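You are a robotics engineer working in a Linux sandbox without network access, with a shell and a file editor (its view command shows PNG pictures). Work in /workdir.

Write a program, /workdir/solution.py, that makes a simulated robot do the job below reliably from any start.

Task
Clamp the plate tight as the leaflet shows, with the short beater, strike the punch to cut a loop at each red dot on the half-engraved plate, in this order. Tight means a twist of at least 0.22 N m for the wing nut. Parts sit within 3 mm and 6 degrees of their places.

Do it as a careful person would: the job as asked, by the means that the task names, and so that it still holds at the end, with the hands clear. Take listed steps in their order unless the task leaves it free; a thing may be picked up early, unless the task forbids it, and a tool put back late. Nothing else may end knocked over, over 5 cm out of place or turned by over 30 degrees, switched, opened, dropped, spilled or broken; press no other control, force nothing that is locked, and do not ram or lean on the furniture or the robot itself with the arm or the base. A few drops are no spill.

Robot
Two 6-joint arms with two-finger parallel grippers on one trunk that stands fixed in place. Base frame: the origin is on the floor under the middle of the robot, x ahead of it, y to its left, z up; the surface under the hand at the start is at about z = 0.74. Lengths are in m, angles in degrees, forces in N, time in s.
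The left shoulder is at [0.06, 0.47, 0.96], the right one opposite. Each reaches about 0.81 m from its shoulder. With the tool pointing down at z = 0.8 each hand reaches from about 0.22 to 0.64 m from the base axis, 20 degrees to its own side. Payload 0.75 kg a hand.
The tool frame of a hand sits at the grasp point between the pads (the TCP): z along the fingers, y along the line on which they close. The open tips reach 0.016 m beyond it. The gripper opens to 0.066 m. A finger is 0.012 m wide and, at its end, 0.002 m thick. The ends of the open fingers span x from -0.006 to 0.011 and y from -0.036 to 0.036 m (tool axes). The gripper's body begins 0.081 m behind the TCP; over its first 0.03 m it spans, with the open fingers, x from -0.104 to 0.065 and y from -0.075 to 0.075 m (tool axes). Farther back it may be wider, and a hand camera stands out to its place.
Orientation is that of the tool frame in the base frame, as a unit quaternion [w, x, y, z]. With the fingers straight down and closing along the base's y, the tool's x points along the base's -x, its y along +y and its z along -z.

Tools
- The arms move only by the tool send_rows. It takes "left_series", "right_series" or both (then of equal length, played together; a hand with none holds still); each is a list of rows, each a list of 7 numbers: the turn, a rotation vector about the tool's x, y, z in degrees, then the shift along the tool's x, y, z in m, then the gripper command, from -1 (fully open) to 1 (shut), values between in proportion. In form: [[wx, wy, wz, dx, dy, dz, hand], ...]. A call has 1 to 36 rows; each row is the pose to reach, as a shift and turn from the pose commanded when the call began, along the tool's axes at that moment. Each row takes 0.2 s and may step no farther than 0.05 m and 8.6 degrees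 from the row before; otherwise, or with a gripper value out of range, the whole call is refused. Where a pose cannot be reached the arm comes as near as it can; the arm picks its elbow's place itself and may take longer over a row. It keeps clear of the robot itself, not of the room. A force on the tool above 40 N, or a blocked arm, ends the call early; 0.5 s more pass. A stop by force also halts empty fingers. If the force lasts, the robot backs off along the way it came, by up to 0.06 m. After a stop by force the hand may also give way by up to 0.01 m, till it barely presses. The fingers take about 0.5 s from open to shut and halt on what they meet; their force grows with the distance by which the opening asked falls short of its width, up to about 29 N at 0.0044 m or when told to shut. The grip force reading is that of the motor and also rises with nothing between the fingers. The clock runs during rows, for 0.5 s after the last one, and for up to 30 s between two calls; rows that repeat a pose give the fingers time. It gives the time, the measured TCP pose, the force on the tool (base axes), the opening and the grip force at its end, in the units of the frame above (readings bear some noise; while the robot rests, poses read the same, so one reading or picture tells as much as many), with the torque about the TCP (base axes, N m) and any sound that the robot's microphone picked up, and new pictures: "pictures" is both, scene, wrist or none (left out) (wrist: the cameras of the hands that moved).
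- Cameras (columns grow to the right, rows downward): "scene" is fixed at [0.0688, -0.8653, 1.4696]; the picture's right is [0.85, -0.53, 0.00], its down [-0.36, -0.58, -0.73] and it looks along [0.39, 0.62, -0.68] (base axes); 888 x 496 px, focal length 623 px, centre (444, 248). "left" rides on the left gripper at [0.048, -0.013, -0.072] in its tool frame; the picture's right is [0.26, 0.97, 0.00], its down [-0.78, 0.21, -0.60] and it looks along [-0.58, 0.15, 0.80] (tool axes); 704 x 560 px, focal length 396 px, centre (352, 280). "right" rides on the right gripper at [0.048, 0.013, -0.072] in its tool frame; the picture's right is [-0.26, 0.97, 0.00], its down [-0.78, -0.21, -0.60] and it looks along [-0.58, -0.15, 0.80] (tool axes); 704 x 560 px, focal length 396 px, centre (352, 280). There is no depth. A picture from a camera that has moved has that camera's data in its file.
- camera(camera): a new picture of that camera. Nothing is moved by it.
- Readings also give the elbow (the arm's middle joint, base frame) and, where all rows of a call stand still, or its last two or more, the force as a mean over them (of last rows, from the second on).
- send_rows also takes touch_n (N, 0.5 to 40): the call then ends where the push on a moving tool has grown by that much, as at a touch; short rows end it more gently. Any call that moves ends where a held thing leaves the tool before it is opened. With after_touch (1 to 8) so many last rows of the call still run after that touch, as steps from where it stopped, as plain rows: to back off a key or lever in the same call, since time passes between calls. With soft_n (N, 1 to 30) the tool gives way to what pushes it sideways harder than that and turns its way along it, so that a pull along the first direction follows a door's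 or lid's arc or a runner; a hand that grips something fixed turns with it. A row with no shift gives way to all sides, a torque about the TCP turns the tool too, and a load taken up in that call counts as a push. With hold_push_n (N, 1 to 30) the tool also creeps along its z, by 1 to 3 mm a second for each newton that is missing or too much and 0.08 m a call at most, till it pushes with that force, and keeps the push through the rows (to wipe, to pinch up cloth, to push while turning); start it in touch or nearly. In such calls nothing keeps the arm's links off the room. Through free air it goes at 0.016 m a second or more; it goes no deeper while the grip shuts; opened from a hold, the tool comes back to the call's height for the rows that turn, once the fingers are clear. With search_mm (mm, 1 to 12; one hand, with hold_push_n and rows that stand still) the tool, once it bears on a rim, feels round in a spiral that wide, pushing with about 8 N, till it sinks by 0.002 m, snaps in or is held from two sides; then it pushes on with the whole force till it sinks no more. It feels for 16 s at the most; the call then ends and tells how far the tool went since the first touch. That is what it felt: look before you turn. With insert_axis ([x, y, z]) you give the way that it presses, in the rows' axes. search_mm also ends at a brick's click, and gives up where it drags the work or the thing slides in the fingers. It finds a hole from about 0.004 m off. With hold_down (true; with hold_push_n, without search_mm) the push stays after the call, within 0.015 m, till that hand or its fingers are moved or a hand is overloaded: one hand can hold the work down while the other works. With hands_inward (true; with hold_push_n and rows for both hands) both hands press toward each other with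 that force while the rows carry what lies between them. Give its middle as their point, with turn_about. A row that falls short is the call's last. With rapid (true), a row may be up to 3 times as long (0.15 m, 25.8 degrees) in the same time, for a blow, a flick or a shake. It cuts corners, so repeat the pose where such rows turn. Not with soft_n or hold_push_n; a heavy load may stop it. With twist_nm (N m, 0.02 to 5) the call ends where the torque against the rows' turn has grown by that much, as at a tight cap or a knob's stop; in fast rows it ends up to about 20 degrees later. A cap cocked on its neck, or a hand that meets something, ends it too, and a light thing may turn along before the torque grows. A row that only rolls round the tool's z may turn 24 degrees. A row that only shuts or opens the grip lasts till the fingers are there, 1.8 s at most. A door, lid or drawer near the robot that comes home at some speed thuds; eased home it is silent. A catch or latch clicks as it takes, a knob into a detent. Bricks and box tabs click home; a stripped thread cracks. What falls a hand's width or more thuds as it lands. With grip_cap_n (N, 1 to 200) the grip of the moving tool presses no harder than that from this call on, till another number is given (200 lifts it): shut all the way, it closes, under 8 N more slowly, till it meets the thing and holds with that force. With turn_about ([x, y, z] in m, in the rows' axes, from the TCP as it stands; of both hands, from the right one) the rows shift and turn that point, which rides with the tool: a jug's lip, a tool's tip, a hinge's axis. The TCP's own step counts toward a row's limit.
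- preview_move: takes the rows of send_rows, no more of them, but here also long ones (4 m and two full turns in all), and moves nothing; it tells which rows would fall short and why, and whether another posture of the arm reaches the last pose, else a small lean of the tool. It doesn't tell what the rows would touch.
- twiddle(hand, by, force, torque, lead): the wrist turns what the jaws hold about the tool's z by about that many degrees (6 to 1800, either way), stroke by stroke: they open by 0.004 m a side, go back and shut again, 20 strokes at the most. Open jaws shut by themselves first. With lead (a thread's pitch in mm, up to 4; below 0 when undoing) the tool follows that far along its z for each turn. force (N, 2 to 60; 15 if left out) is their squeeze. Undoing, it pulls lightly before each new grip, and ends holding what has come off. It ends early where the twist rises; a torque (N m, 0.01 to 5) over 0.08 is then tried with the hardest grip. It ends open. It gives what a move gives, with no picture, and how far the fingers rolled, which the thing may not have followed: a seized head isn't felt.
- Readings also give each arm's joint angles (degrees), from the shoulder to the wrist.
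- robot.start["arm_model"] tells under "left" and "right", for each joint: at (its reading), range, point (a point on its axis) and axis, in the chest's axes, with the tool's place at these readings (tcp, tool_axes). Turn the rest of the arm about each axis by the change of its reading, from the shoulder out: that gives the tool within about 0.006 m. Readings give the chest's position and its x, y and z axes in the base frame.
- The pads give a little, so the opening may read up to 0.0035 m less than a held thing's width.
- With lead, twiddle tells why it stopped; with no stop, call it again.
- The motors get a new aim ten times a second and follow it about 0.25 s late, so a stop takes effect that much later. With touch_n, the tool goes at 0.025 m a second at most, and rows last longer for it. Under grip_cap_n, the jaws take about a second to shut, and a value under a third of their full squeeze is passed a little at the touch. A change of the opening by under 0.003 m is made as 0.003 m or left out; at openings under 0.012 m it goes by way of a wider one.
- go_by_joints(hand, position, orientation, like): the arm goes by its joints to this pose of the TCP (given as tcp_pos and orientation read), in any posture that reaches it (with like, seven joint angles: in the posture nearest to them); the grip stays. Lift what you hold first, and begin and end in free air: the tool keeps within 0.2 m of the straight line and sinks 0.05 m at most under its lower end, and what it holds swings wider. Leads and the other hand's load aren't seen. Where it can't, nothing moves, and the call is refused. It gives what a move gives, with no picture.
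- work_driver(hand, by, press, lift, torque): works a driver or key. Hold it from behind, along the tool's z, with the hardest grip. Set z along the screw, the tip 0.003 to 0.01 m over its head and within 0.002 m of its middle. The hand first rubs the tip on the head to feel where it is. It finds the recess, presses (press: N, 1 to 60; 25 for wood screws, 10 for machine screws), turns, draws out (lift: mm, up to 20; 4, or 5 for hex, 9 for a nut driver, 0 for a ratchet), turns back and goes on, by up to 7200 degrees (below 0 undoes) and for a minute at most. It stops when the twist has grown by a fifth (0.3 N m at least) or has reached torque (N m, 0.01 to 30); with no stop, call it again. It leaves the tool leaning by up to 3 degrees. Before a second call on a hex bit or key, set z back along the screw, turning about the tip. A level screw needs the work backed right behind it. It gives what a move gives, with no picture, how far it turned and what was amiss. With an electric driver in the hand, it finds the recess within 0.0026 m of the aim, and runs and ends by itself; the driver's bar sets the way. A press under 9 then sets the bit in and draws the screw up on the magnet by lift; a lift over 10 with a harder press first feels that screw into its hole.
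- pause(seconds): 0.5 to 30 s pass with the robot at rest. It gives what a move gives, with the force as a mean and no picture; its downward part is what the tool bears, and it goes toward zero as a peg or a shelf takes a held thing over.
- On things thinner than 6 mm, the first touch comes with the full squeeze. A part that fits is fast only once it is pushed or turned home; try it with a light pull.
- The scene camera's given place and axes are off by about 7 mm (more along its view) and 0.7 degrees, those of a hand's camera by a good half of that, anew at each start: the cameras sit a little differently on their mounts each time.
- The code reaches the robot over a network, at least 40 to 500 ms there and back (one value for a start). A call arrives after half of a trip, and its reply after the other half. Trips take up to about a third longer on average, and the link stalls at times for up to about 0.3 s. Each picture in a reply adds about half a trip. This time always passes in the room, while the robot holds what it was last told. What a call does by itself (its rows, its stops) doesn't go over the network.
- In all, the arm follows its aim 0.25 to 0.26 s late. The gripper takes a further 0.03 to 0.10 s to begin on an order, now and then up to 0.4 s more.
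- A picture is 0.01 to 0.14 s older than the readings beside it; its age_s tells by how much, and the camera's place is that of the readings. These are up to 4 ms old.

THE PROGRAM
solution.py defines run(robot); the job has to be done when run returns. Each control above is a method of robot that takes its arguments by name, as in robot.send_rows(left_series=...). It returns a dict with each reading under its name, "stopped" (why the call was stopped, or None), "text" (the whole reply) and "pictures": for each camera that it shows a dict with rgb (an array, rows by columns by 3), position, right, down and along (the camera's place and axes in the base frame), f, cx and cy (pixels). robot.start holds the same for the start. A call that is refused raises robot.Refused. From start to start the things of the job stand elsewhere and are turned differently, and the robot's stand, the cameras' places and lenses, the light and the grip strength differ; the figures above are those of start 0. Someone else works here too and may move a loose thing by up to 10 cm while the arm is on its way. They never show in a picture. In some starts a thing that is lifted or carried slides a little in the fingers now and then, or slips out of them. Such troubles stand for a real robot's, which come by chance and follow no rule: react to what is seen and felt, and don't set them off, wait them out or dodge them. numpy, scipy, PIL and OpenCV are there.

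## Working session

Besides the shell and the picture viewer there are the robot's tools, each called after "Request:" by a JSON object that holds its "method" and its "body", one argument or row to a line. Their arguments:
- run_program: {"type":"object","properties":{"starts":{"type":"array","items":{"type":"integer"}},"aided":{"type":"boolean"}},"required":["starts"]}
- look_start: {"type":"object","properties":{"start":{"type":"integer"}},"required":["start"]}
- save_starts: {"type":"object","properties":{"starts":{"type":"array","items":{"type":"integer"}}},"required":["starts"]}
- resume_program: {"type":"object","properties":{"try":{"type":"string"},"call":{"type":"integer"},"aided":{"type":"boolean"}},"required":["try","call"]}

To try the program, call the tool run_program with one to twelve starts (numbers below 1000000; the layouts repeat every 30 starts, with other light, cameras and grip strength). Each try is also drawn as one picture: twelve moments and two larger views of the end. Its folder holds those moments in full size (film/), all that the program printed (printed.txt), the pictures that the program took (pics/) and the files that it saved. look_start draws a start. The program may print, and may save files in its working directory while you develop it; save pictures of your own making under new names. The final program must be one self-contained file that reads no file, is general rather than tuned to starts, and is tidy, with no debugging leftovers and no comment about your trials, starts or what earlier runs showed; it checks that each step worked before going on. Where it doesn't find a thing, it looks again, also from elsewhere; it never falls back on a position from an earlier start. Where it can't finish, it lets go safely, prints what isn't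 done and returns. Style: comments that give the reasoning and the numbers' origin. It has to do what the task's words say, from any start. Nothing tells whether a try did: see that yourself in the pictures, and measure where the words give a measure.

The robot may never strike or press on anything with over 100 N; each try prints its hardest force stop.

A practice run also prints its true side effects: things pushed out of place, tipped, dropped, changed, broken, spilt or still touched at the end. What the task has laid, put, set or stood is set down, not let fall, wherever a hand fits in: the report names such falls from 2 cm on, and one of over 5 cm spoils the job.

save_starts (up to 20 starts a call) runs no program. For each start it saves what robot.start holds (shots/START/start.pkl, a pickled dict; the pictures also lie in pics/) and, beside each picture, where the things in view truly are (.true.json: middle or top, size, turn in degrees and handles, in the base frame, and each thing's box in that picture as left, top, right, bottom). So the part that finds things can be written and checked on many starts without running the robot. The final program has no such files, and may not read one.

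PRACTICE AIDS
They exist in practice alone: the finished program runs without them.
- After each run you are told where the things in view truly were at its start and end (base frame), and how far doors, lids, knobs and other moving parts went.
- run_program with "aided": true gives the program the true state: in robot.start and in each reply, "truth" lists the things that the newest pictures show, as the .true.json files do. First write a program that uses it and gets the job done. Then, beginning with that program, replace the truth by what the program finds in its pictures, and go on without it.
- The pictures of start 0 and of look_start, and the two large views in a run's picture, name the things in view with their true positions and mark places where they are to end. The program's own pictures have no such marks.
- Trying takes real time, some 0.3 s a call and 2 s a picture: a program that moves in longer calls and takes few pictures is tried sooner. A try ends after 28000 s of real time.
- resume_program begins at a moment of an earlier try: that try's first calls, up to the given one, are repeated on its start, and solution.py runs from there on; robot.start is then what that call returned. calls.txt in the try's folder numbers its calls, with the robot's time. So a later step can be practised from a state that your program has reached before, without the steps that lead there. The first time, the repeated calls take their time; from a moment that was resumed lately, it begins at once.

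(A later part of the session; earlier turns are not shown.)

```bash
cd /workdir; cat src/80_screw.py
```

```text
# ----------------------------------------------------------------------------------------------
# Turning the wing nuts. An upright hand takes a nut by the tips of its wings and rolls it half a
# turn at a time. Over the far stud the hand has to slant, and a slanted hand can swing only a
# quarter turn round the stud; so there it takes the nut by its tips and by one wing in turn.
# ----------------------------------------------------------------------------------------------

RUN_DOWN = 2150                                 # degrees from where a nut hangs to where it meets the strap
# N m over the reading of a free-running nut. That reading is good to 0.05 N m, so the nut gets 0.22 with room to spare.
TIGHT = 0.35
# The tips span 40.6 mm. Asking 5 mm less gives the full squeeze; but should they slip, the fingers
# do not close past the wings, which would wedge the nut loose again.
ON_TIPS, CLEAR_OF_NUT, HOVER = 35.5 * MM, 58 * MM, 14 * MM
ROLL = np.array([0, 0, 0, 0, 0, 1.0])


class Winding:
    """Works one nut. The hand's `angle` round the stud is zero when it points away from its shoulder."""

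    def __init__(self, shop, nut):
        self.shop, self.nut, self.by_wing = shop, nut, False
        self.stud, self.wings = pos(nut.pose)[:2], heading(nut.pose[:3, 0])
        self.turned, self.gap = 0.0, np.inf     # degrees gone, and the height over the strap as last seen
        self.idle = []                          # angles and twists read while the nut ran free
        side = nearest_side(nut.middle)
        self.arm, self.outward = shop.arms[side], heading(nut.middle - SHOULDER[side])
        # The least slant that keeps elbow and wrist well bent. `share` of a stroke is made by swinging
        # round the stud and the rest by rolling, which tips the fingers but needs no reach.
        for self.span, self.share, self.slant in itertools.chain(
                itertools.product([180], [0], range(0, 13, 2)),
                itertools.product([90], (1, 0.9, 0.8, 0.7, 0.6), range(20, 54, 2))):
            q = ik(side, self.pose(np.array([0, self.span / 2])))
            if q[:, 2].min() > 34 and q[:, 4].min() > 19:
                dbg("winding", side, self.span, self.share, self.slant)
                return
        raise Failed("no hand reaches a nut to turn it")

    @property
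    def foot(self):
        return self.shop.block[2, 3] + np.interp(self.turned, [0, RUN_DOWN], [NUT_LOOSE, STRAP_TOP]) * MM

    @property
    def angle(self):
        return wrap(heading(self.arm.tool[:3, 1]) - 90 - self.outward)

    def pose(self, angle):
        """The tool's pose in the grip. A wing is taken in its middle, clear of hub and stud."""
        out, up, depth = np.array((13, 20, 11) if self.by_wing else (0, 19, 5 if self.share else 8)) * MM
        rest = np.radians((1 - self.share) * angle)
        roll = np.degrees(np.arctan2(np.sin(rest), np.cos(rest) * np.cos(np.radians(self.slant))))
        return (shift(*self.stud, self.foot + up) @ shift(*-polar(out, self.outward + angle), 0)
                @ pointing(self.outward + self.share * angle, self.slant) @ turn(2, -roll) @ shift(0, 0, -depth))

    def arc(self, first, last, up=0.0):
        """Postures from one angle to another, both included."""
        angles = np.linspace(first, last, 2 + int(abs(first - last) * self.share / 7.6))
        return [posture(self.arm.side, shift(up * EZ) @ self.pose(angle), self.arm.q) for angle in angles]

    def roll(self, degrees):
        self.arm.ease([self.arm.aim - ROLL * degrees], 0.055)

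    def miss(self, angle):
        """How far the pads are from where they should be."""
        return pos((self.arm.tool - self.pose(angle)) @ shift(0.01 * EZ))

    def glance(self):
        """Sees where the nut is for this arm and how its wings stand; tells whether it is seen."""
        nut, view, fits = self.nut, self.arm.look(), []
        guess = shift(*self.stud, self.foot) @ turn(2, self.wings)
        for lag in (0, 25, -25, 50, 75, 100, -50):
            fits.append(fit_shape([view], NUT, guess @ turn(2, lag), freedom([2.5] * 3, [1, 1, 15]),
                                  (22, 14, 8, 5, 3, 3), self.shop.solids(nut.middle, nut)))
            if fits[-1].match > 0.7:
                break
        fit = max(fits, key=lambda fit: fit.match)
        lag = wrap(heading(fit.pose[:3, 0]) - self.wings - 40, 180) + 40
        dbg("glance", nut, view, fit, (pos(fit.pose) - pos(guess)) * 1e3, "lag %.0f" % lag, tru(self.shop, self.arm, 'nut', nut.middle), tru(self.shop, self.arm, 'strap', nut.middle))
        if fit.match > 0.45:
            self.stud, self.wings = pos(fit.pose)[:2], self.wings + lag
            self.turned = self.turned and max(self.turned - lag, 0)
            self.gap = fit.pose[2, 3] - self.shop.block[2, 3] - STRAP_TOP * MM
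            nut.pose = shift(*pos(nut.pose)[:2], self.foot) @ turn(2, self.wings)
        return fit.match > 0.45

    def sight(self):
        """Comes to the nut from anywhere."""
        shop, arm, terrain = self.shop, self.arm, self.shop.terrain()
        arm.open_to(MAX_OPENING)
        for angle in (20, -25, 45):
            shop.travel(arm, lookout(shop, arm, self.nut, self.pose(angle), terrain), terrain)
            if self.glance():
                return
        raise Moved(self.nut)

    def choose(self):
        """Picks the grip that suits the wings; gives the angle at which the stroke begins."""
        wings = self.wings - self.outward
        # For the last strokes the tips are taken askew, so that the squeeze helps the turn.
        lead = 15 * (self.turned > RUN_DOWN - self.span)
        if not self.share:
            return wrap(wings - 110, 180) + 20 + lead
        start = wrap(wings - 8, 90) + 8
        self.by_wing = abs(wrap(wings - start, 180)) < 1
        return min(start + lead * (not self.by_wing), 50)

    def state(self, angle):
        a = self.arm; M = np.array(a.reply[a.side + '_ft_torque'])
        return '%s %.0f w %.1f G %.0f Mz %.2f miss %s dq %s' % ('WING' if self.by_wing else 'tips', angle, a.opening * 1e3, a.reply[a.side + '_grasp_force'], M[2], (self.miss(angle) * 1e3).round(1), a.q - a.aim)

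    def take(self):
        """Swings back and takes the nut; gives the angle there, or None if that went amiss."""
        arm, start = self.arm, self.choose()
        arm.open_to(CLEAR_OF_NUT)
        if self.share or abs(self.miss(self.angle)).max() > 4 * MM:
            # Coming down to the hover leaves the shoulder's friction taken up for the last bit.
            arm.follow(self.arc(self.angle, start, HOVER + 8 * MM) + [arm.dipped(self.arc(start, start)[0], -HOVER)], 0.03)
        else:
            self.roll(start - self.angle)
        dbg("hover", self.state(start))
        if not self.glance():
            return self.sight()
        start = self.choose()
        if abs(start - self.angle) > 30:
            return None
        if abs(self.miss(start)).max() > 2.5 * MM:
            arm.descend(arm.line_up(self.pose(start), HOVER - 2 * MM, 0.01 * EZ, 1.5 * MM), speed=0.006)
        elif abs(start - self.angle) > 3:
            self.roll(start - self.angle)
        if abs(self.miss(start)).max() > 4 * MM:
            dbg("MISS", self.state(start))
            return None
        arm.set_grip(0 if self.by_wing else ON_TIPS)
        dbg("grip", self.state(start))
        least, most = (1.5, 8) if self.by_wing else (33, 44)
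        if least * MM < arm.opening < most * MM:
            return start
        return arm.set_grip(CLEAR_OF_NUT)

    def twist(self, angle):
        """The twist on the nut: the reading, less what the joints' friction gave at this angle before."""
        reading = self.arm.reply[self.arm.side + "_ft_torque"][2]
        angles, readings = np.array(self.idle or [(0, reading)]).T
        weights = np.exp(-0.5 * ((angles - angle) / 8) ** 2) + 1e-3
        if self.turned < RUN_DOWN - self.span - 50 and reading < TIGHT:
            self.idle.append((angle, reading))
        return reading - np.average(readings, weights=weights)

    def stroke(self):
        """Turns the nut as far as the hand goes, or till it resists. Gives the twist that it bore
        if it was TIGHT or the grip gave way, and else zero."""
        arm, start = self.arm, self.take()
        if start is None:
            return 0.0
        last = -self.span / 2
        angle, twists, openings, gave = start, [0.0], [arm.opening], False
        try:
            while angle > last and max(twists) < TIGHT and not gave:
                # Till it has caught the thread, the nut is kept down so that it stays on its stud.
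                loose, late = self.turned < 200, self.turned + start - angle > RUN_DOWN - 30
                step = min(6 if late else 16 if loose or self.share else 31, angle - last)
                if self.share:
                    arm.ease(self.arc(angle, angle - step, -3 * MM * loose)[1:], 0.02, hold=1 + late)
                else:
                    self.roll(-step)
                angle -= step
                twists.append(self.twist(angle))
                openings.append(arm.opening)
                gave = (arm.opening > min(openings) + 1.5 * MM if self.by_wing else arm.opening < max(openings) - 1.5 * MM)
                if loose and self.miss(angle)[2] > 5 * MM:
                    break
        except Lost:
            gave = True
        self.wings, self.turned = self.wings - start + self.angle, self.turned + start - self.angle
        if max(twists) > TIGHT / 2:
            arm.relax()
        with contextlib.suppress(Lost):
            arm.set_grip(CLEAR_OF_NUT)
        dbg("stroke", int(self.turned), gave, np.array(twists[1:]), *([(np.array(openings) * 1e3).round(1)] if self.turned > RUN_DOWN else []))
        return max(twists) if gave or max(twists) >= TIGHT else 0.0

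    def wind(self, tight):
        """Runs the nut down till it is just short of the strap, or tightens it."""
        self.sight()
        wanted = TIGHT - 0.05
        for _ in range(60):
            if not tight and self.turned > RUN_DOWN - 200:
                return self.arm.rise(0.03)
            try:
                twist = self.stroke()
                if twist > wanted:
                    self.arm.rise(0.03)
                    self.sight()
                    # Seen from close by, a nut looks up to 2.5 mm higher than it is.
                    if self.turned > RUN_DOWN - 300 and self.gap < 4 * MM:
                        return
                elif twist:
                    # A grip that gives way early is tried anew; weak fingers may get no further than this.
                    wanted = max(wanted - 0.025, 0.22)
            except (Lost, Stopped) as trouble:
                if isinstance(trouble, Moved):
                    raise
                self.arm.open_to(CLEAR_OF_NUT)
                get_clear(self.shop, trouble)
                self.sight()
        raise Failed("a nut does not get tight")


def tighten_clamp(shop, places):
    """All nuts are run down before any is tightened, so that the plate is not tipped."""
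    windings = {place: Winding(shop, place.thing) for place in places}
    steps = [(place, False) for place in places[::-1]] + [(place, True) for place in places]
    for attempt in range(len(steps) + 3):
        place, tight = steps[0]
        try:
            windings[place].wind(tight)
            steps.pop(0)
        except Moved as trouble:                # it has come off its stud
            recover(shop, place.thing, trouble)
            place.thing.placed = False
            fit_part(shop, place)
            windings[place] = Winding(shop, place.thing)
        if not steps:
            return
    raise Failed("a nut keeps coming off its stud")
```

```bash
cd /workdir; cat src/60_plan.py src/65_places.py
```

```text
# ----------------------------------------------------------------------------------------------
# Planning. The far side of the block is at the very end of both arms' reach, so the way a part
# is taken decides whether it can be put there; where no grip suits both ends it is set down and
# taken anew.
# ----------------------------------------------------------------------------------------------

def disc(radius):
    return cv2.getStructuringElement(cv2.MORPH_ELLIPSE, (2 * radius + 1, 2 * radius + 1))


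class Terrain:
    """The height of all that stands on the table, by the millimetre.

    What is above it can also be reached from straight above, so one test covers the way in too.
    """
    CORNER, SIZE = np.array([0.1, -0.85]), np.array([900, 1700])

    def __init__(self, things, aim=2):
        """`aim`: mm by which the hand may be off when it is lined up with care; else that is 7."""
        height = np.full(self.SIZE, TABLE, np.float32)
        for shape, T in [(TRUNK, np.eye(4))] + things:
            for solid in shape.solids:
                cells = (apply(T, solid.corners)[:, :2] - self.CORNER) / MM
                low, high = (np.clip(c, 0, self.SIZE).astype(int) for c in (cells.min(0), cells.max(0) + 2))
                x, y = np.mgrid[low[0]:high[0], low[1]:high[1]] * MM + self.CORNER[:, None, None]
                top = solid.roof(T, x, y)
                if shape.hollow:
                    inside = np.hypot(x - T[0, 3], y - T[1, 3]) < shape.hollow[0] * MM
                    top[inside] = T[2, 3] + shape.hollow[1] * MM
                patch = height[low[0]:high[0], low[1]:high[1]]
                np.maximum(patch, top, out=patch)
        self.tight, self.wide = cv2.dilate(height, disc(aim)), cv2.dilate(height, disc(7))

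    def gap(self, heights, T, points):
        """For each pose, how far the lowest of these points is above the ground under it."""
        gaps = []
        for first in range(0, len(T), 500):
            P = apply(T[first:first + 500].astype(np.float32), points.astype(np.float32))
            i, j = (np.clip((P[..., k] - self.CORNER[k]) / MM + 0.5, 0, self.SIZE[k] - 1).astype(int)
                    for k in (0, 1))
            gaps.append((P[..., 2] - heights[i, j]).min(-1))
        return np.concatenate(gaps) if gaps else np.zeros(0)


FINGER_SKIN = cover(FINGER, 5 * MM)
BODY_SKIN = np.concatenate([cover(solid, 14 * MM) for solid in HAND_BODY])


def finger_points(*openings):
    return np.concatenate([apply(T, FINGER_SKIN) for opening in openings for T in both_fingers(opening)])


def pose_costs(side, T, terrain, openings, load, lift=0.04):
    """How awkward each tool pose is: about 0 with room all round, infinite if it cannot be had."""
    flat = T.reshape(-1, 4, 4)
    costs = np.full(len(flat), np.inf)
    # At full stretch a degree of shoulder or elbow is worth under a millimetre, which `posture` makes up for.
    spare = np.array([0, -1.3, 4, 0, 0, 0])
    room = joint_room(ik(side, flat) + spare)
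    k = np.flatnonzero(room > 1.5)
    room = np.minimum(room[k], joint_room(ik(side, shift(lift * EZ) @ flat[k]) + spare) + 1)
    k, room = k[room > 1.5], room[room > 1.5]
    fingers = finger_points(*openings)
    corners = np.concatenate([solid.corners for solid in HAND_BODY])
    for heights, points, least in ((terrain.tight, corners, 2), (terrain.tight, fingers, 0.4),
                                   (terrain.wide, BODY_SKIN, 2)):
        gap = terrain.gap(heights, flat[k], points)
        k, room, gap = (a[gap > least * MM] for a in (k, room, gap))
    costs[k] = (2 * np.exp(-room / 7) + np.exp(-gap / (6 * MM))
                + 0.8 * (terrain.gap(terrain.wide, flat[k], fingers) < 0)
                + (2.5 * np.maximum(0.5 - lifting_reserve(side, ik(side, flat[k]), load), 0)) ** 2)
    return costs.reshape(T.shape[:-2])


def pinch(point, yaw, pitch, depth):
    """Tool pose that has `point` (mm) between the pads, `depth` mm beyond the TCP."""
    return shift(np.array(point) * MM) @ pointing(yaw, pitch) @ shift(-PAD_X, 0, -depth * MM)


def settling(shape, lean=0, rest=np.eye(4)):
    """A part that is put down leaning about x rocks on its lowest edge into a rest: both poses."""
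    put, settled = resting(shape, turn(0, lean) @ rest), resting(shape, rest)
    edge = shape.corners[apply(put, shape.corners)[:, 2] < 0.1 * MM].mean(0)
    return put, shift(apply(put - settled, edge[None])[0] * [1, 1, 0]) @ settled


class Kind:
    """How a sort of part is handled.

    `grips`: (tool pose in the part's frame, cost); `width`: what the fingers span in them;
    `alike`: turns that leave it looking the same; `rests`: the ways to put it on the table;
    `play`: mm and degrees by which it may sit off the grip, along and about the tool's axes.
    """

    def __init__(self, name, shape, mass, width, grips, alike, rests=None, play=((3, 1, 3), (2, 6, 2))):
        self.name, self.shape, self.mass, self.width = name, shape, mass, width * MM
        self.grips, self.grip_costs = (np.array(column) for column in zip(*grips))
        self.alike, self.rests = np.reshape(alike, (-1, 4, 4)), rests or [settling(shape)]
        self.play, self.held_shape = play, shape
        self.wide = min(self.width + 14 * MM, MAX_OPENING)      # opening on the way to it
        self.loose = self.width + 5 * MM                        # opening that lets it go
        self.exact = True

    def rough(self, pose, roll, opening):
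        """Grips for a part that no hand can take squarely: the open fingers straddle it askew,
        and turn it as they shut. That is good enough to bring it nearer."""
        foot = shift(*apply(pose, self.shape.middle[None])[0, :2], apply(pose, self.shape.corners)[:, 2].min())
        lying = inv(foot) @ pose
        outward = heading(pos(pose) - SHOULDER[nearest_side(pos(pose))])
        yaw, pitch, along, aside, z = np.array(list(itertools.product(
            outward + np.arange(-90, 90, 5), PITCHES[4:], range(-15, 6, 5), range(-8, 9, 4), (5, 6.5, 9, 10.5)))).T
        grips = (turn(2, yaw) @ shift(along * MM, aside * MM, z * MM) @ pointing(0, pitch) @ turn(2, roll)
                 @ shift(-PAD_X, 0, -15 * MM))
        square = np.unique((lying @ self.alike[:, None] @ self.grips)[..., :3, 1].reshape(-1, 3).round(2), axis=0)
        askew = np.degrees(np.arccos(np.minimum(abs(square @ grips[:, :3, 1].T).max(0), 1)))
        grips = inv(lying) @ grips
        costs = steep(pitch) + (askew / 45) ** 2 + (along / 12) ** 2 + abs(aside) / 12 + (z - 5) / 3
        # The part has to lie between the middles of the pads.
        skin = np.concatenate([cover(solid, 5 * MM) for solid in self.shape.solids])
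        between = abs(apply(inv(grips), skin)[..., ::2] - (PAD_X, 6 * MM)).max(-1) < 6 * MM
        keep = between.sum(1) >= 4
        rough = Kind(self.name, self.shape, self.mass, 8, zip(grips[keep], costs[keep]), np.eye(4), [(lying, lying)])
        rough.wide, rough.loose, rough.exact = opening, MAX_OPENING, False
        return rough


SMALL_PARTS = ("post", "strap", "nut")
ROUND = turn(2, np.arange(0, 360, 7.5))
HALF_TURN = turn(2, [0, 180])
PITCHES = (-40, -30, -20, -10, 0, 10, 20, 30, 38, 44, 48, 52, 56, 60)


def steep(pitch):
    """A steep hand is the stiffest. Tipped backward, its camera looks straight down and misses the foot."""
    return (pitch / 55) ** 2 + np.maximum(-pitch, 0) / 25


KINDS = {kind.name: kind for kind in (
    Kind("anvil", ANVIL, 0.28, 50, [(pinch((0, 0, z), 0, p, 10), steep(p) + (z - 13) / 4)
                                    for p in PITCHES for z in (13, 14.5, 16)], ROUND),
    Kind("ring", RING, 0.1, 17.5, [(pinch((0, 63.2, 12.5), yaw, p, 11), 3 * steep(p))
                                   for p in PITCHES[1:] for yaw in (0, 180)], ROUND),
    Kind("plate", PLATE, 0.35, 4, [(turn(2, a) @ shift(0, 82 * MM, 20 * MM) @ turn(0, -lean) @ pinch((0, 0, 0), yaw, p, 8),
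                                    3 * steep(p) + abs(lean - 12) / 15)
                                   for a in range(0, 360, 6) for p in (-20, 0, 20) for yaw in (0, 180)
                                   for lean in (4, 12)], np.eye(4),
         play=((0.7, 0.7, 0.05), (0.1, 0.1, 1))),   # only a short arc of its rim is seen in the hand
    Kind("post", POST, 0.08, 18, [(pinch((0, 0, z), 0, p, d), steep(p) + (z - 27) / 20 + (d - 6) / 12)
                                  for p in PITCHES for z, d in ((27, 6), (33, 9), (36, 12))],
         [ROUND, about(POST.middle, turn(0, 180)) @ ROUND]),
    Kind("strap", STRAP, 0.05, 18, [(pinch((x, 0, z), 0, p, 11), steep(p) + (x / 25) ** 2 + (z - 7) / 5)
                                    for p in PITCHES for x in (-26, -18, -9, 0, 9, 18) for z in (7, 8.5)], HALF_TURN),
    Kind("nut", NUT, 0.03, 41, [(pinch((0, 0, 18), 90, p, d), (d - 7) / 8)
                                for p in range(-180, 180, 5) for d in (7, 13, 15)], HALF_TURN,
         [settling(NUT, a) for a in (0, 20, -20, 28, -28)] + 2 * [settling(NUT, 0, turn(0, 110))]),
)}


class Station:
    """A place where a part is taken or put: for each arm and grip, the best way to hold it there."""

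    def __init__(self, kind, poses, terrain, openings, slack=None):
        """`poses`: the part's poses that will do; `slack`: what each costs beyond the rest."""
        self.poses = (np.reshape(poses, (-1, 1, 4, 4)) @ kind.alike).reshape(-1, 4, 4)
        tools = self.poses[None] @ kind.grips[:, None]
        costs = np.array([pose_costs(side, tools, terrain, openings, kind.mass) for side in SIDES])
        costs += 0.5 * (angle_between(tools[..., :3, 2], -EZ) / 55) ** 2
        if slack is not None:
            costs += np.repeat(slack, len(kind.alike))
        self.choice, self.costs = costs.argmin(-1), costs.min(-1)
        self.least = (self.costs + kind.grip_costs).min()
        self.settle = None                      # on the table: how the part moves once it is let go


class Move:
    """One arm takes a part at one pose and puts it at another, in one grip."""

    def __init__(self, kind, first, second):
        costs = first.costs + second.costs + kind.grip_costs
        best = np.unravel_index(np.argmin(costs), costs.shape)
        self.cost, self.side, self.grip = costs[best], SIDES[best[0]], kind.grips[best[1]]
        self.start, self.end = first.poses[first.choice[best]], second.poses[second.choice[best]]
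        self.kind, self.settle = kind, second.settle


def parking_stations(kind, terrain, block, rng):
    """Random free patches of the table, each as a place to put a part and a place to take it from."""
    room = int(kind.shape.radius / MM) + 16     # a finger still fits beside its neighbours
    patch = disc(room) > 0
    for _ in range(20000):
        spot = rng.uniform((worktop(block)[0, 0] + room * MM, -0.48), (0.6, 0.45))
        if rng.random() < 0.4:
            spot[1] = rng.normal(0, 0.12)       # both arms reach the middle
        i, j = ((spot - terrain.CORNER) / MM).astype(int)
        heights = terrain.tight[i - room:i + room + 1, j - room:j + room + 1]
        if heights.shape == patch.shape and heights[patch].max() < TABLE + MM:
            site = shift(*spot, TABLE) @ turn(2, rng.uniform(0, 360))
            put, settled = site @ np.array(kind.rests[rng.integers(len(kind.rests))])
            station = Station(kind, put, terrain, (kind.width, kind.loose))
            station.settle, station.settled = settled @ inv(put), settled
            if np.isfinite(station.least):
                yield station


REGRASP = 2.5                                   # cost of setting a part down on the way


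def plan_move(kind, start, goal, terrain, block, rng):
    """The first move of the cheapest chain that brings a part from one station to another."""
    best = Move(kind, start, goal)
    cost, stops = best.cost, []
    for put in parking_stations(kind, terrain, block, rng):
        if cost < start.least + goal.least + REGRASP + 0.03 * len(stops) or len(stops) >= 250:
            break
        put.again = Station(kind, put.settled, terrain, (kind.width, kind.wide))
        put.reach, put.rest = Move(kind, start, put), Move(kind, put.again, goal).cost + REGRASP
        chains = [(put, put.rest)]
        for other in stops:
            chains += [(a, (a.again.costs + b.costs + kind.grip_costs).min() + REGRASP + b.rest)
                       for a, b in ((put, other), (other, put))]
        for first, rest in chains:
            if first.reach.cost + rest < cost:
                best, cost = first.reach, first.reach.cost + rest
        stops.append(put)
    best.total, best.searched = cost, len(stops)
    return best if np.isfinite(cost) else None


def plan_fetch(kind, pose, terrain, with_part, block, rng):
    """A move that brings a part to a patch where a hand has it easy; in a rough grip if need be."""
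    # The wider the fingers, the surer a rough grip; but the block or the leaflet may leave no room for them.
    # Rolled a little, the hand lifts one side of its body over the block's edge.
    ways = (kind.rough(pose, roll, opening * MM) for roll in (0, 22, -22) for opening in (66, 52, 42, 34))
    # A nut on its side is too low for that; its wings slip under the fingers.
    askew = kind.name in SMALL_PARTS and not (kind.name == "nut" and pose[2, 2] < 0.9)
    for way in itertools.chain([kind], ways if askew else ()):
        start = Station(way, pose, terrain if way.exact else with_part, (way.width, way.wide)[not way.exact:])
        if start.least < (4 if way.exact else np.inf):
            break
    else:
        return None
    if not way.exact:                           # only the best few grips are tried at the patches
        keep = np.argsort((start.costs + way.grip_costs).min(0))[:12]
        way.grips, way.grip_costs = way.grips[keep], way.grip_costs[keep]
        start = Station(way, pose, with_part, (way.wide,))
    moves = []
    for put in itertools.islice(parking_stations(way, terrain, block, rng), 80):
        move = Move(way, start, put)
        reach = np.linalg.norm((pos(move.end) - SHOULDER[move.side])[:2])
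        move.cost += (3 * np.linalg.norm(pos(move.end) - pos(pose)) + 20 * max(reach - 0.5, 0)
                      + abs(heading((move.end @ inv(pose))[:3, 0])) / 200)
        moves.append(move)
    best = min(moves, key=lambda move: move.cost, default=None)
    return best if best and np.isfinite(best.cost) else None


# A narrow gap between the fingers keeps the part in the middle. So much overtravel presses with about 5 N.
RAKE_OPENING, RAKE_PRESS = 6 * MM, 9 * MM


def plan_rake(kind, pose, terrain):
    """For a part that no grip suits: the best way to draw it nearer with the fingers' sloping
    undersides, their ends reaching over its crest and as far down behind it as may be."""
    corners = apply(pose, kind.shape.corners)
    top, alone, fingers = corners[:, 2].max(), Terrain([(kind.shape, pose)], 0), finger_points(RAKE_OPENING)
    crest = corners[corners[:, 2] > top - 6 * MM].mean(0)
    pulls = []
    for side in SIDES:
        swing, pitch, beyond = np.array(list(itertools.product(range(-45, 46, 5), range(20, 62, 3), range(4, 32, 3)))).T
        yaw = heading(crest - SHOULDER[side]) + swing
        tools = shift(crest) @ turn(2, yaw) @ shift(beyond * MM, 0, 0) @ pointing(0, pitch) @ shift(-FINGER_END)
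        tools = shift(0, 0, -alone.gap(alone.tight, tools, fingers)) @ tools
        ends = pos(tools @ shift(FINGER_END))[:, 2]
        sunk = shift(0, 0, np.maximum(TABLE + MM - ends, -RAKE_PRESS)) @ tools
        costs = np.where(top - ends > 5 * MM, (ends - top) / (4 * MM), np.inf)
        worst = pose_costs(side, shift(MM * EZ) @ tools, terrain, (RAKE_OPENING,), 0, 0.02)
        for length in np.arange(1, 7) * 0.01:
            ways = -length * turn(2, yaw)[:, :3, 0]
            k = np.flatnonzero(np.isfinite(costs + worst))
            worst[k] = np.maximum(worst[k], pose_costs(side, shift(ways[k]) @ sunk[k], terrain, (RAKE_OPENING,), 0))
            # The part needs bare table to move on.
            worst[k] += np.where(terrain.gap(terrain.wide, shift(ways[k] + 3 * MM * EZ) @ pose, kind.shape.corners) < 0, np.inf, 0)
            total = costs + worst - length * np.cos(np.radians(swing)) / 0.03
            best = np.argmin(total)
            if length > 0.015 and np.isfinite(total[best]):
                pulls.append(SimpleNamespace(side=side, tool=tools[best], way=ways[best], cost=total[best]))
    return min(pulls, key=lambda pull: pull.cost, default=None)


# ----------------------------------------------------------------------------------------------
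# The clamp as the leaflet shows it, in the block's frame and in the leaflet's order. Of three
# like parts the far one comes first, while the hand can still lean over the near places.
# ----------------------------------------------------------------------------------------------

class Place:
    """Where a part belongs. `entry`: how many mm over that it meets the rim or stud that guides it;
    nothing guides the plate."""

    def __init__(self, name, station, radius, height, entry):
        self.name, self.entry = name, entry * MM
        self.pose = turn(2, station) @ shift(radius * MM, 0, height * MM)
        self.thing = None

    def choices(self):
        """The poses in which the part may be brought, and what each costs."""
        if self.name == "nut":
            return self.pose @ turn(2, np.arange(0, 180, 7.5)), None
        if self.name == "post":
            # The far one is reached only with the stud between the fingers and the hand close over
            # the plate's rim. Half way in it is guided enough to be let go.
            rises, spins = np.repeat([0, 2.5, 5], 3), np.tile([0, 2.5, 5], 3)
            return self.pose @ shift(0, 0, rises * MM) @ turn(2, spins), rises / 8
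        return self.pose, None

    def met_by(self, pose):
        """Whether a part at this pose is in place, by two thirds of the 3 mm and 6 degrees allowed."""
        off = inv(self.pose) @ pose
        period = {"plate": 360, "strap": 180}.get(self.name)
        slanted = min(angle_between(off[:3, 2], [EZ, -EZ]))
        dbg("met", self.name, pos(off) * 1e3, slanted, heading(off[:3, 0]))
        if self.name == "nut":                  # it hangs loosely on its stud as yet
            return np.linalg.norm(pos(off)) < 4 * MM and slanted < 10
        # Heights are seen less well from above; a part that rests on a rim is at least 4.7 mm too high.
        return (np.linalg.norm(pos(off)[:2]) < 2.2 * MM and pos(off)[2] < 3 * MM and slanted < 4
                and not (period and abs(wrap(heading(off[:3, 0]), period)) > 4))

    def claim(self, thing, pose):
        thing.placed = self.met_by(pose)
        self.thing = thing if thing.placed else None


STRAP_TOP, NUT_LOOSE = 52, 59.3                 # mm; a nut slides down its stud that far by itself


def leaflet_places():
    return ([Place("anvil", 0, 0, 0, 5.3), Place("ring", 0, 0, 0, 4.7), Place("plate", 0, 0, 12, 0)]
            + [Place("post", a, SOCKET_CIRCLE, 0, SOCKET_HEIGHT) for a in STATIONS]
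            + [Place("strap", a, STUD_CIRCLE, 40, STUD_HEIGHT - 40) for a in STATIONS]
            + [Place("nut", a, STUD_CIRCLE, NUT_LOOSE + 1, STUD_HEIGHT - NUT_LOOSE - 1) for a in STATIONS])
```

```bash
cd /workdir; cat src/75_handle.py src/78_build.py
```

```text
# ----------------------------------------------------------------------------------------------
# Taking and putting. The hand's camera sees both the part and its place, so what is corrected
# is the gap between the two, in which the arm's own errors cancel.
# ----------------------------------------------------------------------------------------------

def imagined(arm, tool, opening):
    """The view that a hand's camera would have from a tool pose; only its geometry is of use."""
    view = copy.copy(arm.view)
    view.tool, view.camera, view.opening = tool, tool @ arm.mount, opening
    return view


def lookout(shop, arm, thing, tool, terrain):
    """A posture a little back from and over a tool pose, with a good view of a thing."""
    best, best_score = None, -np.inf
    opening = arm.opening if arm.hold else MAX_OPENING
    skin = hand_skin(arm, opening)
    others, top = shop.solids(thing.middle, thing), apply(thing.pose, thing.shape.corners)[:, 2].max()
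    # A hand that lies nearly level with its camera underneath has to bow to see the table.
    for bow in (0, 25, 45):
        for back, up in itertools.product((0, 0.025, 0.05, 0.08), (0.02, 0.04, 0.07, 0.1, 0.13)):
            q = posture(arm.side, shift(up * EZ) @ tool @ shift(0, 0, -back) @ turn(1, bow), ik(arm.side, tool))
            T = fk(arm.side, q)
            # The hand stays above the thing's top, in case it has been moved under it.
            if terrain.gap(terrain.wide, T[None], skin)[0] > 4 * MM and apply(T, skin)[:, 2].min() > top + 3 * MM:
                view = imagined(arm, T, opening)
                points = apply(thing.pose, outline(view, thing.shape, thing.pose, 12)[0])
                score = (view.inside(view.project(points), 15) & ~view.hidden(points, others)).mean() - 2 * (back + up)
                if score > best_score:
                    best, best_score = q, score
        if best_score > 0.4:
            break
    if best is None:
        raise Failed(f"there is no room to look at the {thing.name}")
    return best


def refit(shop, views, thing, stray=6, reaches=(22, 14, 8, 5, 3, 3)):
    """Fits a thing that stands on a level top to new views of it."""
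    spin = 0.01 if thing.round else stray
    lean = 3 if thing.name == "punch" else 0.5  # it has that much play in its stand
    return fit_shape(views, thing.shape, thing.pose, freedom([stray, stray, 1.5], [lean, lean, spin]),
                     reaches, shop.solids(thing.middle, thing))


class Hold:
    """A thing in a hand. `grip` is the tool's pose in the thing's frame."""

    def __init__(self, shop, arm, thing, kind, grip):
        self.shop, self.arm, self.thing, self.kind, self.grip = shop, arm, thing, kind, grip
        self.skin = np.concatenate([cover(solid, 8 * MM) for solid in thing.shape.solids])
        self.origin, self.taken = thing.pose, arm.tool      # where it was taken, and the hand's pose then
        self.settled = grip                     # the grip since the thing was last seen to shift

    @property
    def pose(self):
        return self.arm.tool @ inv(self.grip)

    @property
    def load(self):
        """Points of the thing in the tool's frame."""
        return apply(inv(self.grip), self.skin)

    @property
    def firm(self):
        """Whether the thing still keeps the fingers apart; the pads give by up to 3.5 mm."""
        return self.arm.opening > self.kind.width * 0.6 - 2 * MM

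    def check(self):
        if not self.firm:
            raise Lost(f"the {self.thing.name} is not in the hand")

    def measure(self, view, pivots=(4, 8, 12, 17, 22)):
        """Sees how the thing sits in the fingers: it can slide along the pads and pivot between them.

        Every picture shows it from the same side, so the fits start from the same grip; one after
        the other they would creep along the line of sight.
        """
        self.check()
        starts = itertools.chain(
            [view.tool @ inv(self.settled), view.tool @ inv(self.grip)],
            (view.tool @ turn(1, sign * a) @ inv(self.grip) for a in pivots for sign in (-1, 1)),
            (shift(-slide * MM * EZ) @ view.tool @ inv(self.grip) for slide in (5, 10)))
        # The fit turns the thing about its own origin, so the pivot between the pads is moved there.
        A = np.eye(6)
        A[:3, 3:] = np.cross(np.eye(3), pos(view.tool - view.tool @ inv(self.grip))).T
        prior, fits = A.T @ freedom(*self.kind.play, view.tool) @ A, []
        for start in starts:
            fits.append(fit_shape([view], self.kind.held_shape, start, prior, (24, 16, 10, 6, 4, 3, 3)))
            if fits[-1].match > 0.7:
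                break
        # Only a clearly better fit is believed over the one that stays near the last grip.
        fit = max(fits, key=lambda fit: fit.match + 0.15 * (fit is fits[0]))
        if fit.match > 0.45:
            self.grip = inv(fit.pose) @ view.tool
            if fit is not fits[0]:
                self.settled = self.grip
        return fit

    def carry(self, pose):
        """Takes the thing to a pose in free air."""
        goal = posture(self.arm.side, pose @ self.grip, self.arm.q, pos(inv(self.grip)))
        self.shop.travel(self.arm, goal)
        self.check()

    def line_up(self, pose, height, tolerance=0.6 * MM):
        return self.arm.line_up(pose @ self.grip, height, pos(inv(self.grip)), tolerance)

    def above(self, pose):
        """How far the thing is over a pose, where the fingers hold it."""
        return self.arm.tool[2, 3] - (pose @ self.grip)[2, 3]

    def release(self, rise=0.04):
        arm = self.arm
        self.thing.pose = self.pose
        arm.load = 0.0
        arm.relax()
        arm.set_grip(self.kind.loose)
        arm.hold = None
        arm.rise(rise)


def approach(shop, arm, thing, tool, opening, views=()):
    """Brings a hand just over a tool pose at a thing, after a last look at it. Gives that pose as it
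    has to be now, or None if the thing is so far off that the plan is upset."""
    terrain = shop.terrain()
    arm.open_to(MAX_OPENING)
    shop.travel(arm, lookout(shop, arm, thing, tool, terrain), terrain)
    view = arm.look()
    fit = refit(shop, [view, *views], thing)
    dbg("take", thing, view, fit)
    if fit.match < 0.45:
        raise Moved(thing)
    change, thing.pose = fit.pose @ inv(thing.pose), fit.pose
    if np.linalg.norm(pos(change @ tool) - pos(tool)) > 7 * MM or abs(heading(change[:3, 0])) > 8:
        return None
    tool = change @ tool
    above, hover = shift(0.03 * EZ) @ tool, arm.dipped(posture(arm.side, tool, arm.q), -7 * MM)
    arm.open_to(opening)
    arm.follow(arm.line(arm.tool, above) + arm.line(above, fk(arm.side, hover)), 0.012)
    return tool


def take(shop, thing, move, lift=0.03, views=()):
    """Takes a thing as planned. If it does not lie as the plan had it, this gives None."""
    arm, kind = shop.arms[move.side], move.kind
    thing.pose = move.start
    tool = approach(shop, arm, thing, move.start @ move.grip, kind.wide, views)
    if tool is None:
        return None
    # Where the fingers' ends have to be just over the ground, they feel for it.
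    ground = shop.terrain(thing)
    gap = ground.gap(ground.tight, tool[None], finger_points(kind.width))[0]
    for attempt in range(3):
        arm.descend(arm.line_up(tool, 7 * MM, tolerance=1.2 * MM), (gap + 2 * MM) * (gap < 3 * MM))
        miss = np.linalg.norm(pos(arm.tool) - pos(tool) + EZ * gap * (gap < 3 * MM))
        dbg("at", untwist(arm.tool @ inv(tool))[3:] * 57, (pos(arm.tool) - pos(tool)) * 1e3, gap * 1e3)
        if miss < (3 + attempt) * MM:
            break
    else:
        raise Lost(f"the fingers do not get round the {thing.name}")
    arm.set_grip(0)
    arm.hold = Hold(shop, arm, thing, kind, inv(thing.pose) @ arm.tool)
    dbg("width", arm.opening)
    arm.hold.check()
    arm.load = kind.mass
    arm.rise(lift, 0.01)
    dbg("lifted", thing, gravity_torque(arm.side, arm.q, arm.load)[1], gravity_torque(arm.side, arm.q, 0)[1], (arm.motors - arm.command_q)[1:3], arm.force)
    arm.hold.check()
    return arm.hold


def rake(shop, thing, pull):
    """Hooks the fingers behind a part and draws it nearer; it may tumble on the way."""
    arm = shop.arms[pull.side]
    tool = approach(shop, arm, thing, pull.tool, RAKE_OPENING)
    if tool is not None:
        arm.descend(arm.line_up(tool, 7 * MM, tolerance=1.5 * MM), RAKE_PRESS)
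        dbg("hooked", (pos(arm.tool) - pos(tool)) * 1e3, arm.force, arm.look())
        pressed = fk(arm.side, arm.aim)
        arm.ease(arm.line(pressed, shift(pull.way) @ pressed, 0.01), 0.005)
        dbg("raked", (pos(arm.tool) - pos(tool)) * 1e3, arm.force, arm.look())
        arm.rise(0.04)
        thing.pose = shift(pull.way / 2) @ thing.pose
        shop.find_again(thing)


def set_down(hold, pose, settle=np.eye(4)):
    """Puts a thing down on a level top; `settle` is how it will move once it is let go."""
    arm, thing = hold.arm, hold.thing
    hold.carry(shift(0.02 * EZ) @ pose)
    if hold.kind.exact:
        view = arm.look()
        fit = hold.measure(view)
        dbg("held", hold.thing, view, fit)
    arm.descend(hold.line_up(pose, 8 * MM, 3 * MM), 2.5 * MM)
    dbg("down", hold.above(pose) * 1e3)
    hold.release()
    thing.pose = shift((pos(thing.pose) - pos(pose)) * [1, 1, 0]) @ settle @ pose
    if not hold.kind.exact:
        hold.shop.find_again(thing)


def put_back(hold):
    """Puts a thing down with the hand as it took it, however it may have turned in the fingers since."""
    pose = hold.taken @ inv(hold.grip)
    low, ground = (apply(T, hold.thing.shape.corners)[:, 2].min() for T in (pose, hold.origin))
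    set_down(hold, shift(max(ground - low, 0) * EZ) @ pose)


def align(hold, goal, entry):
    """Brings a thing just over its place (block frame) by sight. Gives that place as this arm sees it,
    and the posture in which the thing enters it."""
    shop, arm, thing = hold.shop, hold.arm, hold.thing
    site, spread = shop.block, inv(freedom([2.5] * 3, [0.5] * 3))
    hold.carry(shift((entry + 0.03) * EZ) @ site @ goal)
    for k in range(4):
        view = arm.look()
        held = hold.measure(view)
        others = shop.solids(hold.pose[:3, 3], thing, block=False) + [(s, hold.pose) for s in thing.shape.solids]
        fit = fit_shape([view], BLOCK_CLOSE, site, inv(spread), (12, 8, 5, 3, 3), others)
        if fit.match > 0.45:
            site, spread = fit.pose, inv(fit.information)
        spread = spread + inv(freedom([0.4] * 3, [0.1] * 3))
        before = arm.q
        landing = hold.line_up(shift(max(entry - MM, 0) * EZ) @ site @ goal, (7 if entry else 11) * MM)
        dbg("align", thing, view, held, fit, pos(inv(shop.block) @ site) * 1e3, pos(inv(hold.grip)) * 1e3)
        if k and abs(arm.q - before).max() < 0.6:
            break
    return site @ goal, landing


def press_to(hold, seat, depth):
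    """Pushes a thing down till it is no more than `depth` over its seat, feeling round if it catches."""
    arm, radius = hold.arm, 1.5 * MM
    for _ in range(8):
        before = hold.above(seat)
        dbg("press", before * 1e3, depth * 1e3, hold.arm.force, (pos(hold.pose) - pos(seat))[:2] * 1e3)
        if before < depth or radius > 5 * MM:
            break
        arm.stir(radius)
        sunk = before - hold.above(seat)
        if sunk < 0.2 * MM:
            radius += MM
        elif hold.above(seat) > depth:          # it is on its way in, and the push is kept up
            arm.ease([arm.dipped(arm.aim, sunk + 0.5 * MM)], 0.003)
    return hold.above(seat) < depth


def insert(hold, goal, entry):
    """Puts a thing into its place; `entry` is the height over that at which it could catch on a rim."""
    arm = hold.arm
    # What the camera judges worst is how far away the thing is, so later tries are made nearer and farther.
    for farther in np.array([0, 0, 1.5, -1.5, 3, -3]) * MM:
        ahead = inv(hold.shop.block)[:3, :3] @ unit(pos(hold.pose - arm.tool @ arm.mount) * [1, 1, 0])
        seat, landing = align(hold, shift(farther * ahead) @ goal, entry)
        # 5 mm of overtravel press with 5 to 15 N, depending on the arm's reach.
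        arm.descend(landing, np.clip(entry, 2.5 * MM, 5 * MM))
        entered = not entry or press_to(hold, seat, max(entry - 2.8 * MM, 2.2 * MM))
        # A nut slides the last bit by itself; more pushing would only cock it in the fingers.
        enough = (4.2 if hold.thing.name == "nut" else 1.2) * MM
        while entry and entered and hold.above(seat) > enough:
            before = hold.above(seat)
            down = min(before + 3 * MM, 8 * MM)
            arm.drive(arm.q, arm.line(arm.tool, shift(0, 0, -down) @ arm.tool, 0.004), 0.003)
            entered = press_to(hold, seat, max(before - 2 * MM, 2.8 * MM, enough))
            if before < 3.5 * MM:
                break
        if entered:
            dbg("seat", hold.above(seat) * 1e3, arm.force)
            return hold.release()
        arm.rise(entry + 0.01 - hold.above(seat), 0.006)
        hold.settled = hold.grip
        if angle_between(hold.grip[:3, 2], (inv(hold.origin) @ hold.taken)[:3, 2]) > 12:
            break                               # it has turned so far that a new grip is better
    raise Lost(f"the {hold.thing.name} does not go into its place")


# What else a strap or a nut can do on its stud: swing round, or sit cocked on the tip.
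ON_A_STUD = [*turn(2, [20, -20, 40, -40, 60, -60, 90]),
             *(shift(6 * MM * EZ) @ turn(axis, a) for a in (15, -15, 30, -30) for axis in (0, 1))]


def inspect(shop, arm, thing, play, near=True):
    """Sees how a thing sits on the block, by fitting both to the same views; gives its pose there.

    `play`: mm by which its place lets it stray sideways; `near`: whether the hand is over it already.
    """
    arm.open_to(MAX_OPENING)
    pose, seen = thing.pose, 0
    prior = freedom([play, play, 3], [3, 3, 0.01 if thing.round else 5])
    for swing in [None] * near + [0, 60, -60]:
        for view in [arm.look()] if swing is None else shop.peek(arm, thing.middle, 0.2, swing, 10):
            site = fit_shape([view], BLOCK_CLOSE, shop.block, freedom([2] * 3, [0.4] * 3), (10, 7, 5, 3, 3),
                             shop.solids(thing.middle, block=False))
            error = site.pose @ inv(shop.block) if site.match > 0.4 else np.eye(4)
            fits = []
            for guess in [np.eye(4)] + ON_A_STUD * (thing.name in ("strap", "nut") and not seen):
                fits.append(fit_shape([view], thing.shape, error @ pose @ guess, prior, (14, 9, 6, 4, 3, 3),
                                      shop.solids(thing.middle, thing)))
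                if fits[-1].match > 0.65:
                    break
            fit = max(fits, key=lambda fit: fit.match + 0.1 * (fit is fits[0]))
            spread = np.sqrt(np.diag(inv(fit.information)))
            dbg("inspect", thing, view, fit, site, spread * ([1e3] * 3 + [57] * 3))
            if fit.match > 0.45:
                pose, prior, seen = inv(error) @ fit.pose, fit.information, seen + 1
                if spread[:3].max() < 1.1 * MM and spread[5] < np.radians(2):
                    thing.pose = pose
                    return inv(shop.block) @ pose
    if seen < 2:
        raise Lost(f"the {thing.name} is not seen in its place")
    thing.pose = pose
    return inv(shop.block) @ pose


# ----------------------------------------------------------------------------------------------
# Putting the clamp together
# ----------------------------------------------------------------------------------------------

def get_clear(shop, trouble):
    """After a stop or a slip: lifts the hands that are down at work. Gives the things that are missing."""
    note("trouble:", trouble)
    dbg("TROUBLE", trouble)
    dropped = [trouble.thing] if isinstance(trouble, Moved) else []
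    for arm in shop.arms.values():
        with contextlib.suppress(Lost, Stopped):
            arm.send([arm.command] * 3)         # the fingers get time to shut on nothing
        if arm.hold and not arm.hold.firm:
            dropped.append(arm.hold.thing)
            arm.hold.thing.pose = arm.hold.pose
            arm.hold, arm.load = None, 0.0
            dbg("dropped", dropped[-1], arm.look(), pos(dropped[-1].pose), tru(shop, arm, dropped[-1].name))
        if arm.tool[2, 3] < TABLE + 0.2 and arm is not shop.waiting:
            with contextlib.suppress(Lost, Stopped):
                arm.rise(0.04)
    return dropped


def recover(shop, thing, trouble, place=None):
    """Gets back to empty hands, and to knowing where a thing is. It may have got into its place after all."""
    for attempt in range(3):
        get_clear(shop, trouble)
        try:
            for arm in shop.arms.values():
                if arm.hold:
                    put_back(arm.hold)
            if place and np.linalg.norm((thing.middle - pos(shop.block @ place.pose))[:2]) < 0.02:
                last, poses = thing.pose, shop.block @ place.pose @ KINDS[thing.name].alike
                thing.pose = poses[np.argmin(angle_between(poses[:, :3, 0], last[:3, 0]))]
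                with contextlib.suppress(Lost):
                    return place.claim(thing, inspect(shop, shop.nearest_arm(thing.middle), thing, 3, False))
            return shop.find_again(thing)
        except (Lost, Stopped) as again:
            trouble = again
    raise Failed(f"trouble with a {thing.name}: {trouble}")


def start_station(shop, thing, terrain):
    kind = KINDS[thing.name]
    return Station(kind, thing.pose, terrain, (kind.width, kind.wide))


def fetch(shop, thing):
    """Brings a part that is too far or too cramped to an easier spot, or else a part that is in its way."""
    neighbours = [t for t in shop.things if t.name in SMALL_PARTS and not t.placed and t is not thing]
    for part in [thing] + [t for t in neighbours if np.linalg.norm(t.middle - thing.middle) < 0.12]:
        kind, terrain = KINDS[part.name], shop.terrain(part)
        move = plan_fetch(kind, part.pose, terrain, shop.terrain(), shop.block, shop.rng)
        pull = not move and plan_rake(kind, part.pose, terrain)
        if move or pull:
            if move: dbg("fetch", part, move.kind.exact, move.side, move.cost, pos(move.start), pos(move.end))
            else: dbg("rake", part, pull.side, pull.cost, pos(part.pose), pull.way * 1e3, angle_between(pull.tool[:3, 2], -EZ), (pos(pull.tool @ shift(FINGER_END))[2] - TABLE) * 1e3)
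            try:
                if pull:
                    rake(shop, part, pull)
                elif hold := take(shop, part, move):
                    set_down(hold, move.end, move.settle)
            except (Lost, Stopped) as trouble:
                recover(shop, part, trouble)
            return True
    return False


def fetch_early(shop, places):
    """Fetches the parts that the finished clamp would shut off, while the block is still bare."""
    clamp = [(KINDS[place.name].shape, shop.block @ place.pose) for place in places]
    for thing in [t for t in shop.things if t.name in SMALL_PARTS]:
        for attempt in range(8):
            if start_station(shop, thing, Terrain(shop.standing(thing) + clamp)).least < 3 or not fetch(shop, thing):
                break


def goal_station(shop, place, thing):
    kind, (poses, slack) = KINDS[place.name], place.choices()
    for aim in (1, 0):                          # parts are put by sight, and may brush a stud if need be
        goal = Station(kind, shop.block @ poses, Terrain(shop.standing(thing), aim), (kind.width, kind.loose), slack)
        if np.isfinite(goal.least):
            return goal
    raise Failed(f"no hand reaches the place of a {place.name}")


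def fit_part(shop, place):
    """Brings a part into its place and sees that it sits there."""
    kind = KINDS[place.name]
    spare = [t for t in shop.things if t.name == place.name and not t.placed]
    goal = goal_station(shop, place, spare[0])
    starts = [start_station(shop, t, shop.terrain(t)) for t in spare]
    thing = spare[np.argmin([min(Move(kind, start, goal).cost, start.least + 10) for start in starts])]
    for attempt in range(14):
        try:
            terrain = shop.terrain(thing)
            start = start_station(shop, thing, terrain)
            move = np.isfinite(start.least) and plan_move(kind, start, goal_station(shop, place, thing), terrain, shop.block, shop.rng)
            if not move:
                if not fetch(shop, thing):
                    raise Failed(f"no hand can take a {thing.name}")
                continue
            dbg("plan", thing, move.side, move.settle is None, move.cost, move.total, move.searched,
                int(angle_between((move.start @ move.grip)[:3, 2], -EZ)), int(angle_between((move.end @ move.grip)[:3, 2], -EZ)))
            hold = take(shop, thing, move)
            if hold and move.settle is not None:
                set_down(hold, move.end, move.settle)
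            elif hold:
                end = inv(shop.block) @ move.end
                insert(hold, end, place.entry + place.pose[2, 3] - end[2, 3])
                thing.pose = shift(0, 0, place.pose[2, 3] - end[2, 3]) @ move.end
                place.claim(thing, inspect(shop, hold.arm, thing, 0.8 if place.entry else 3))
        except (Lost, Stopped) as trouble:
            recover(shop, thing, trouble, place)
        if thing.placed:
            return
    raise Failed(f"a {place.name} does not stay in its place")
```

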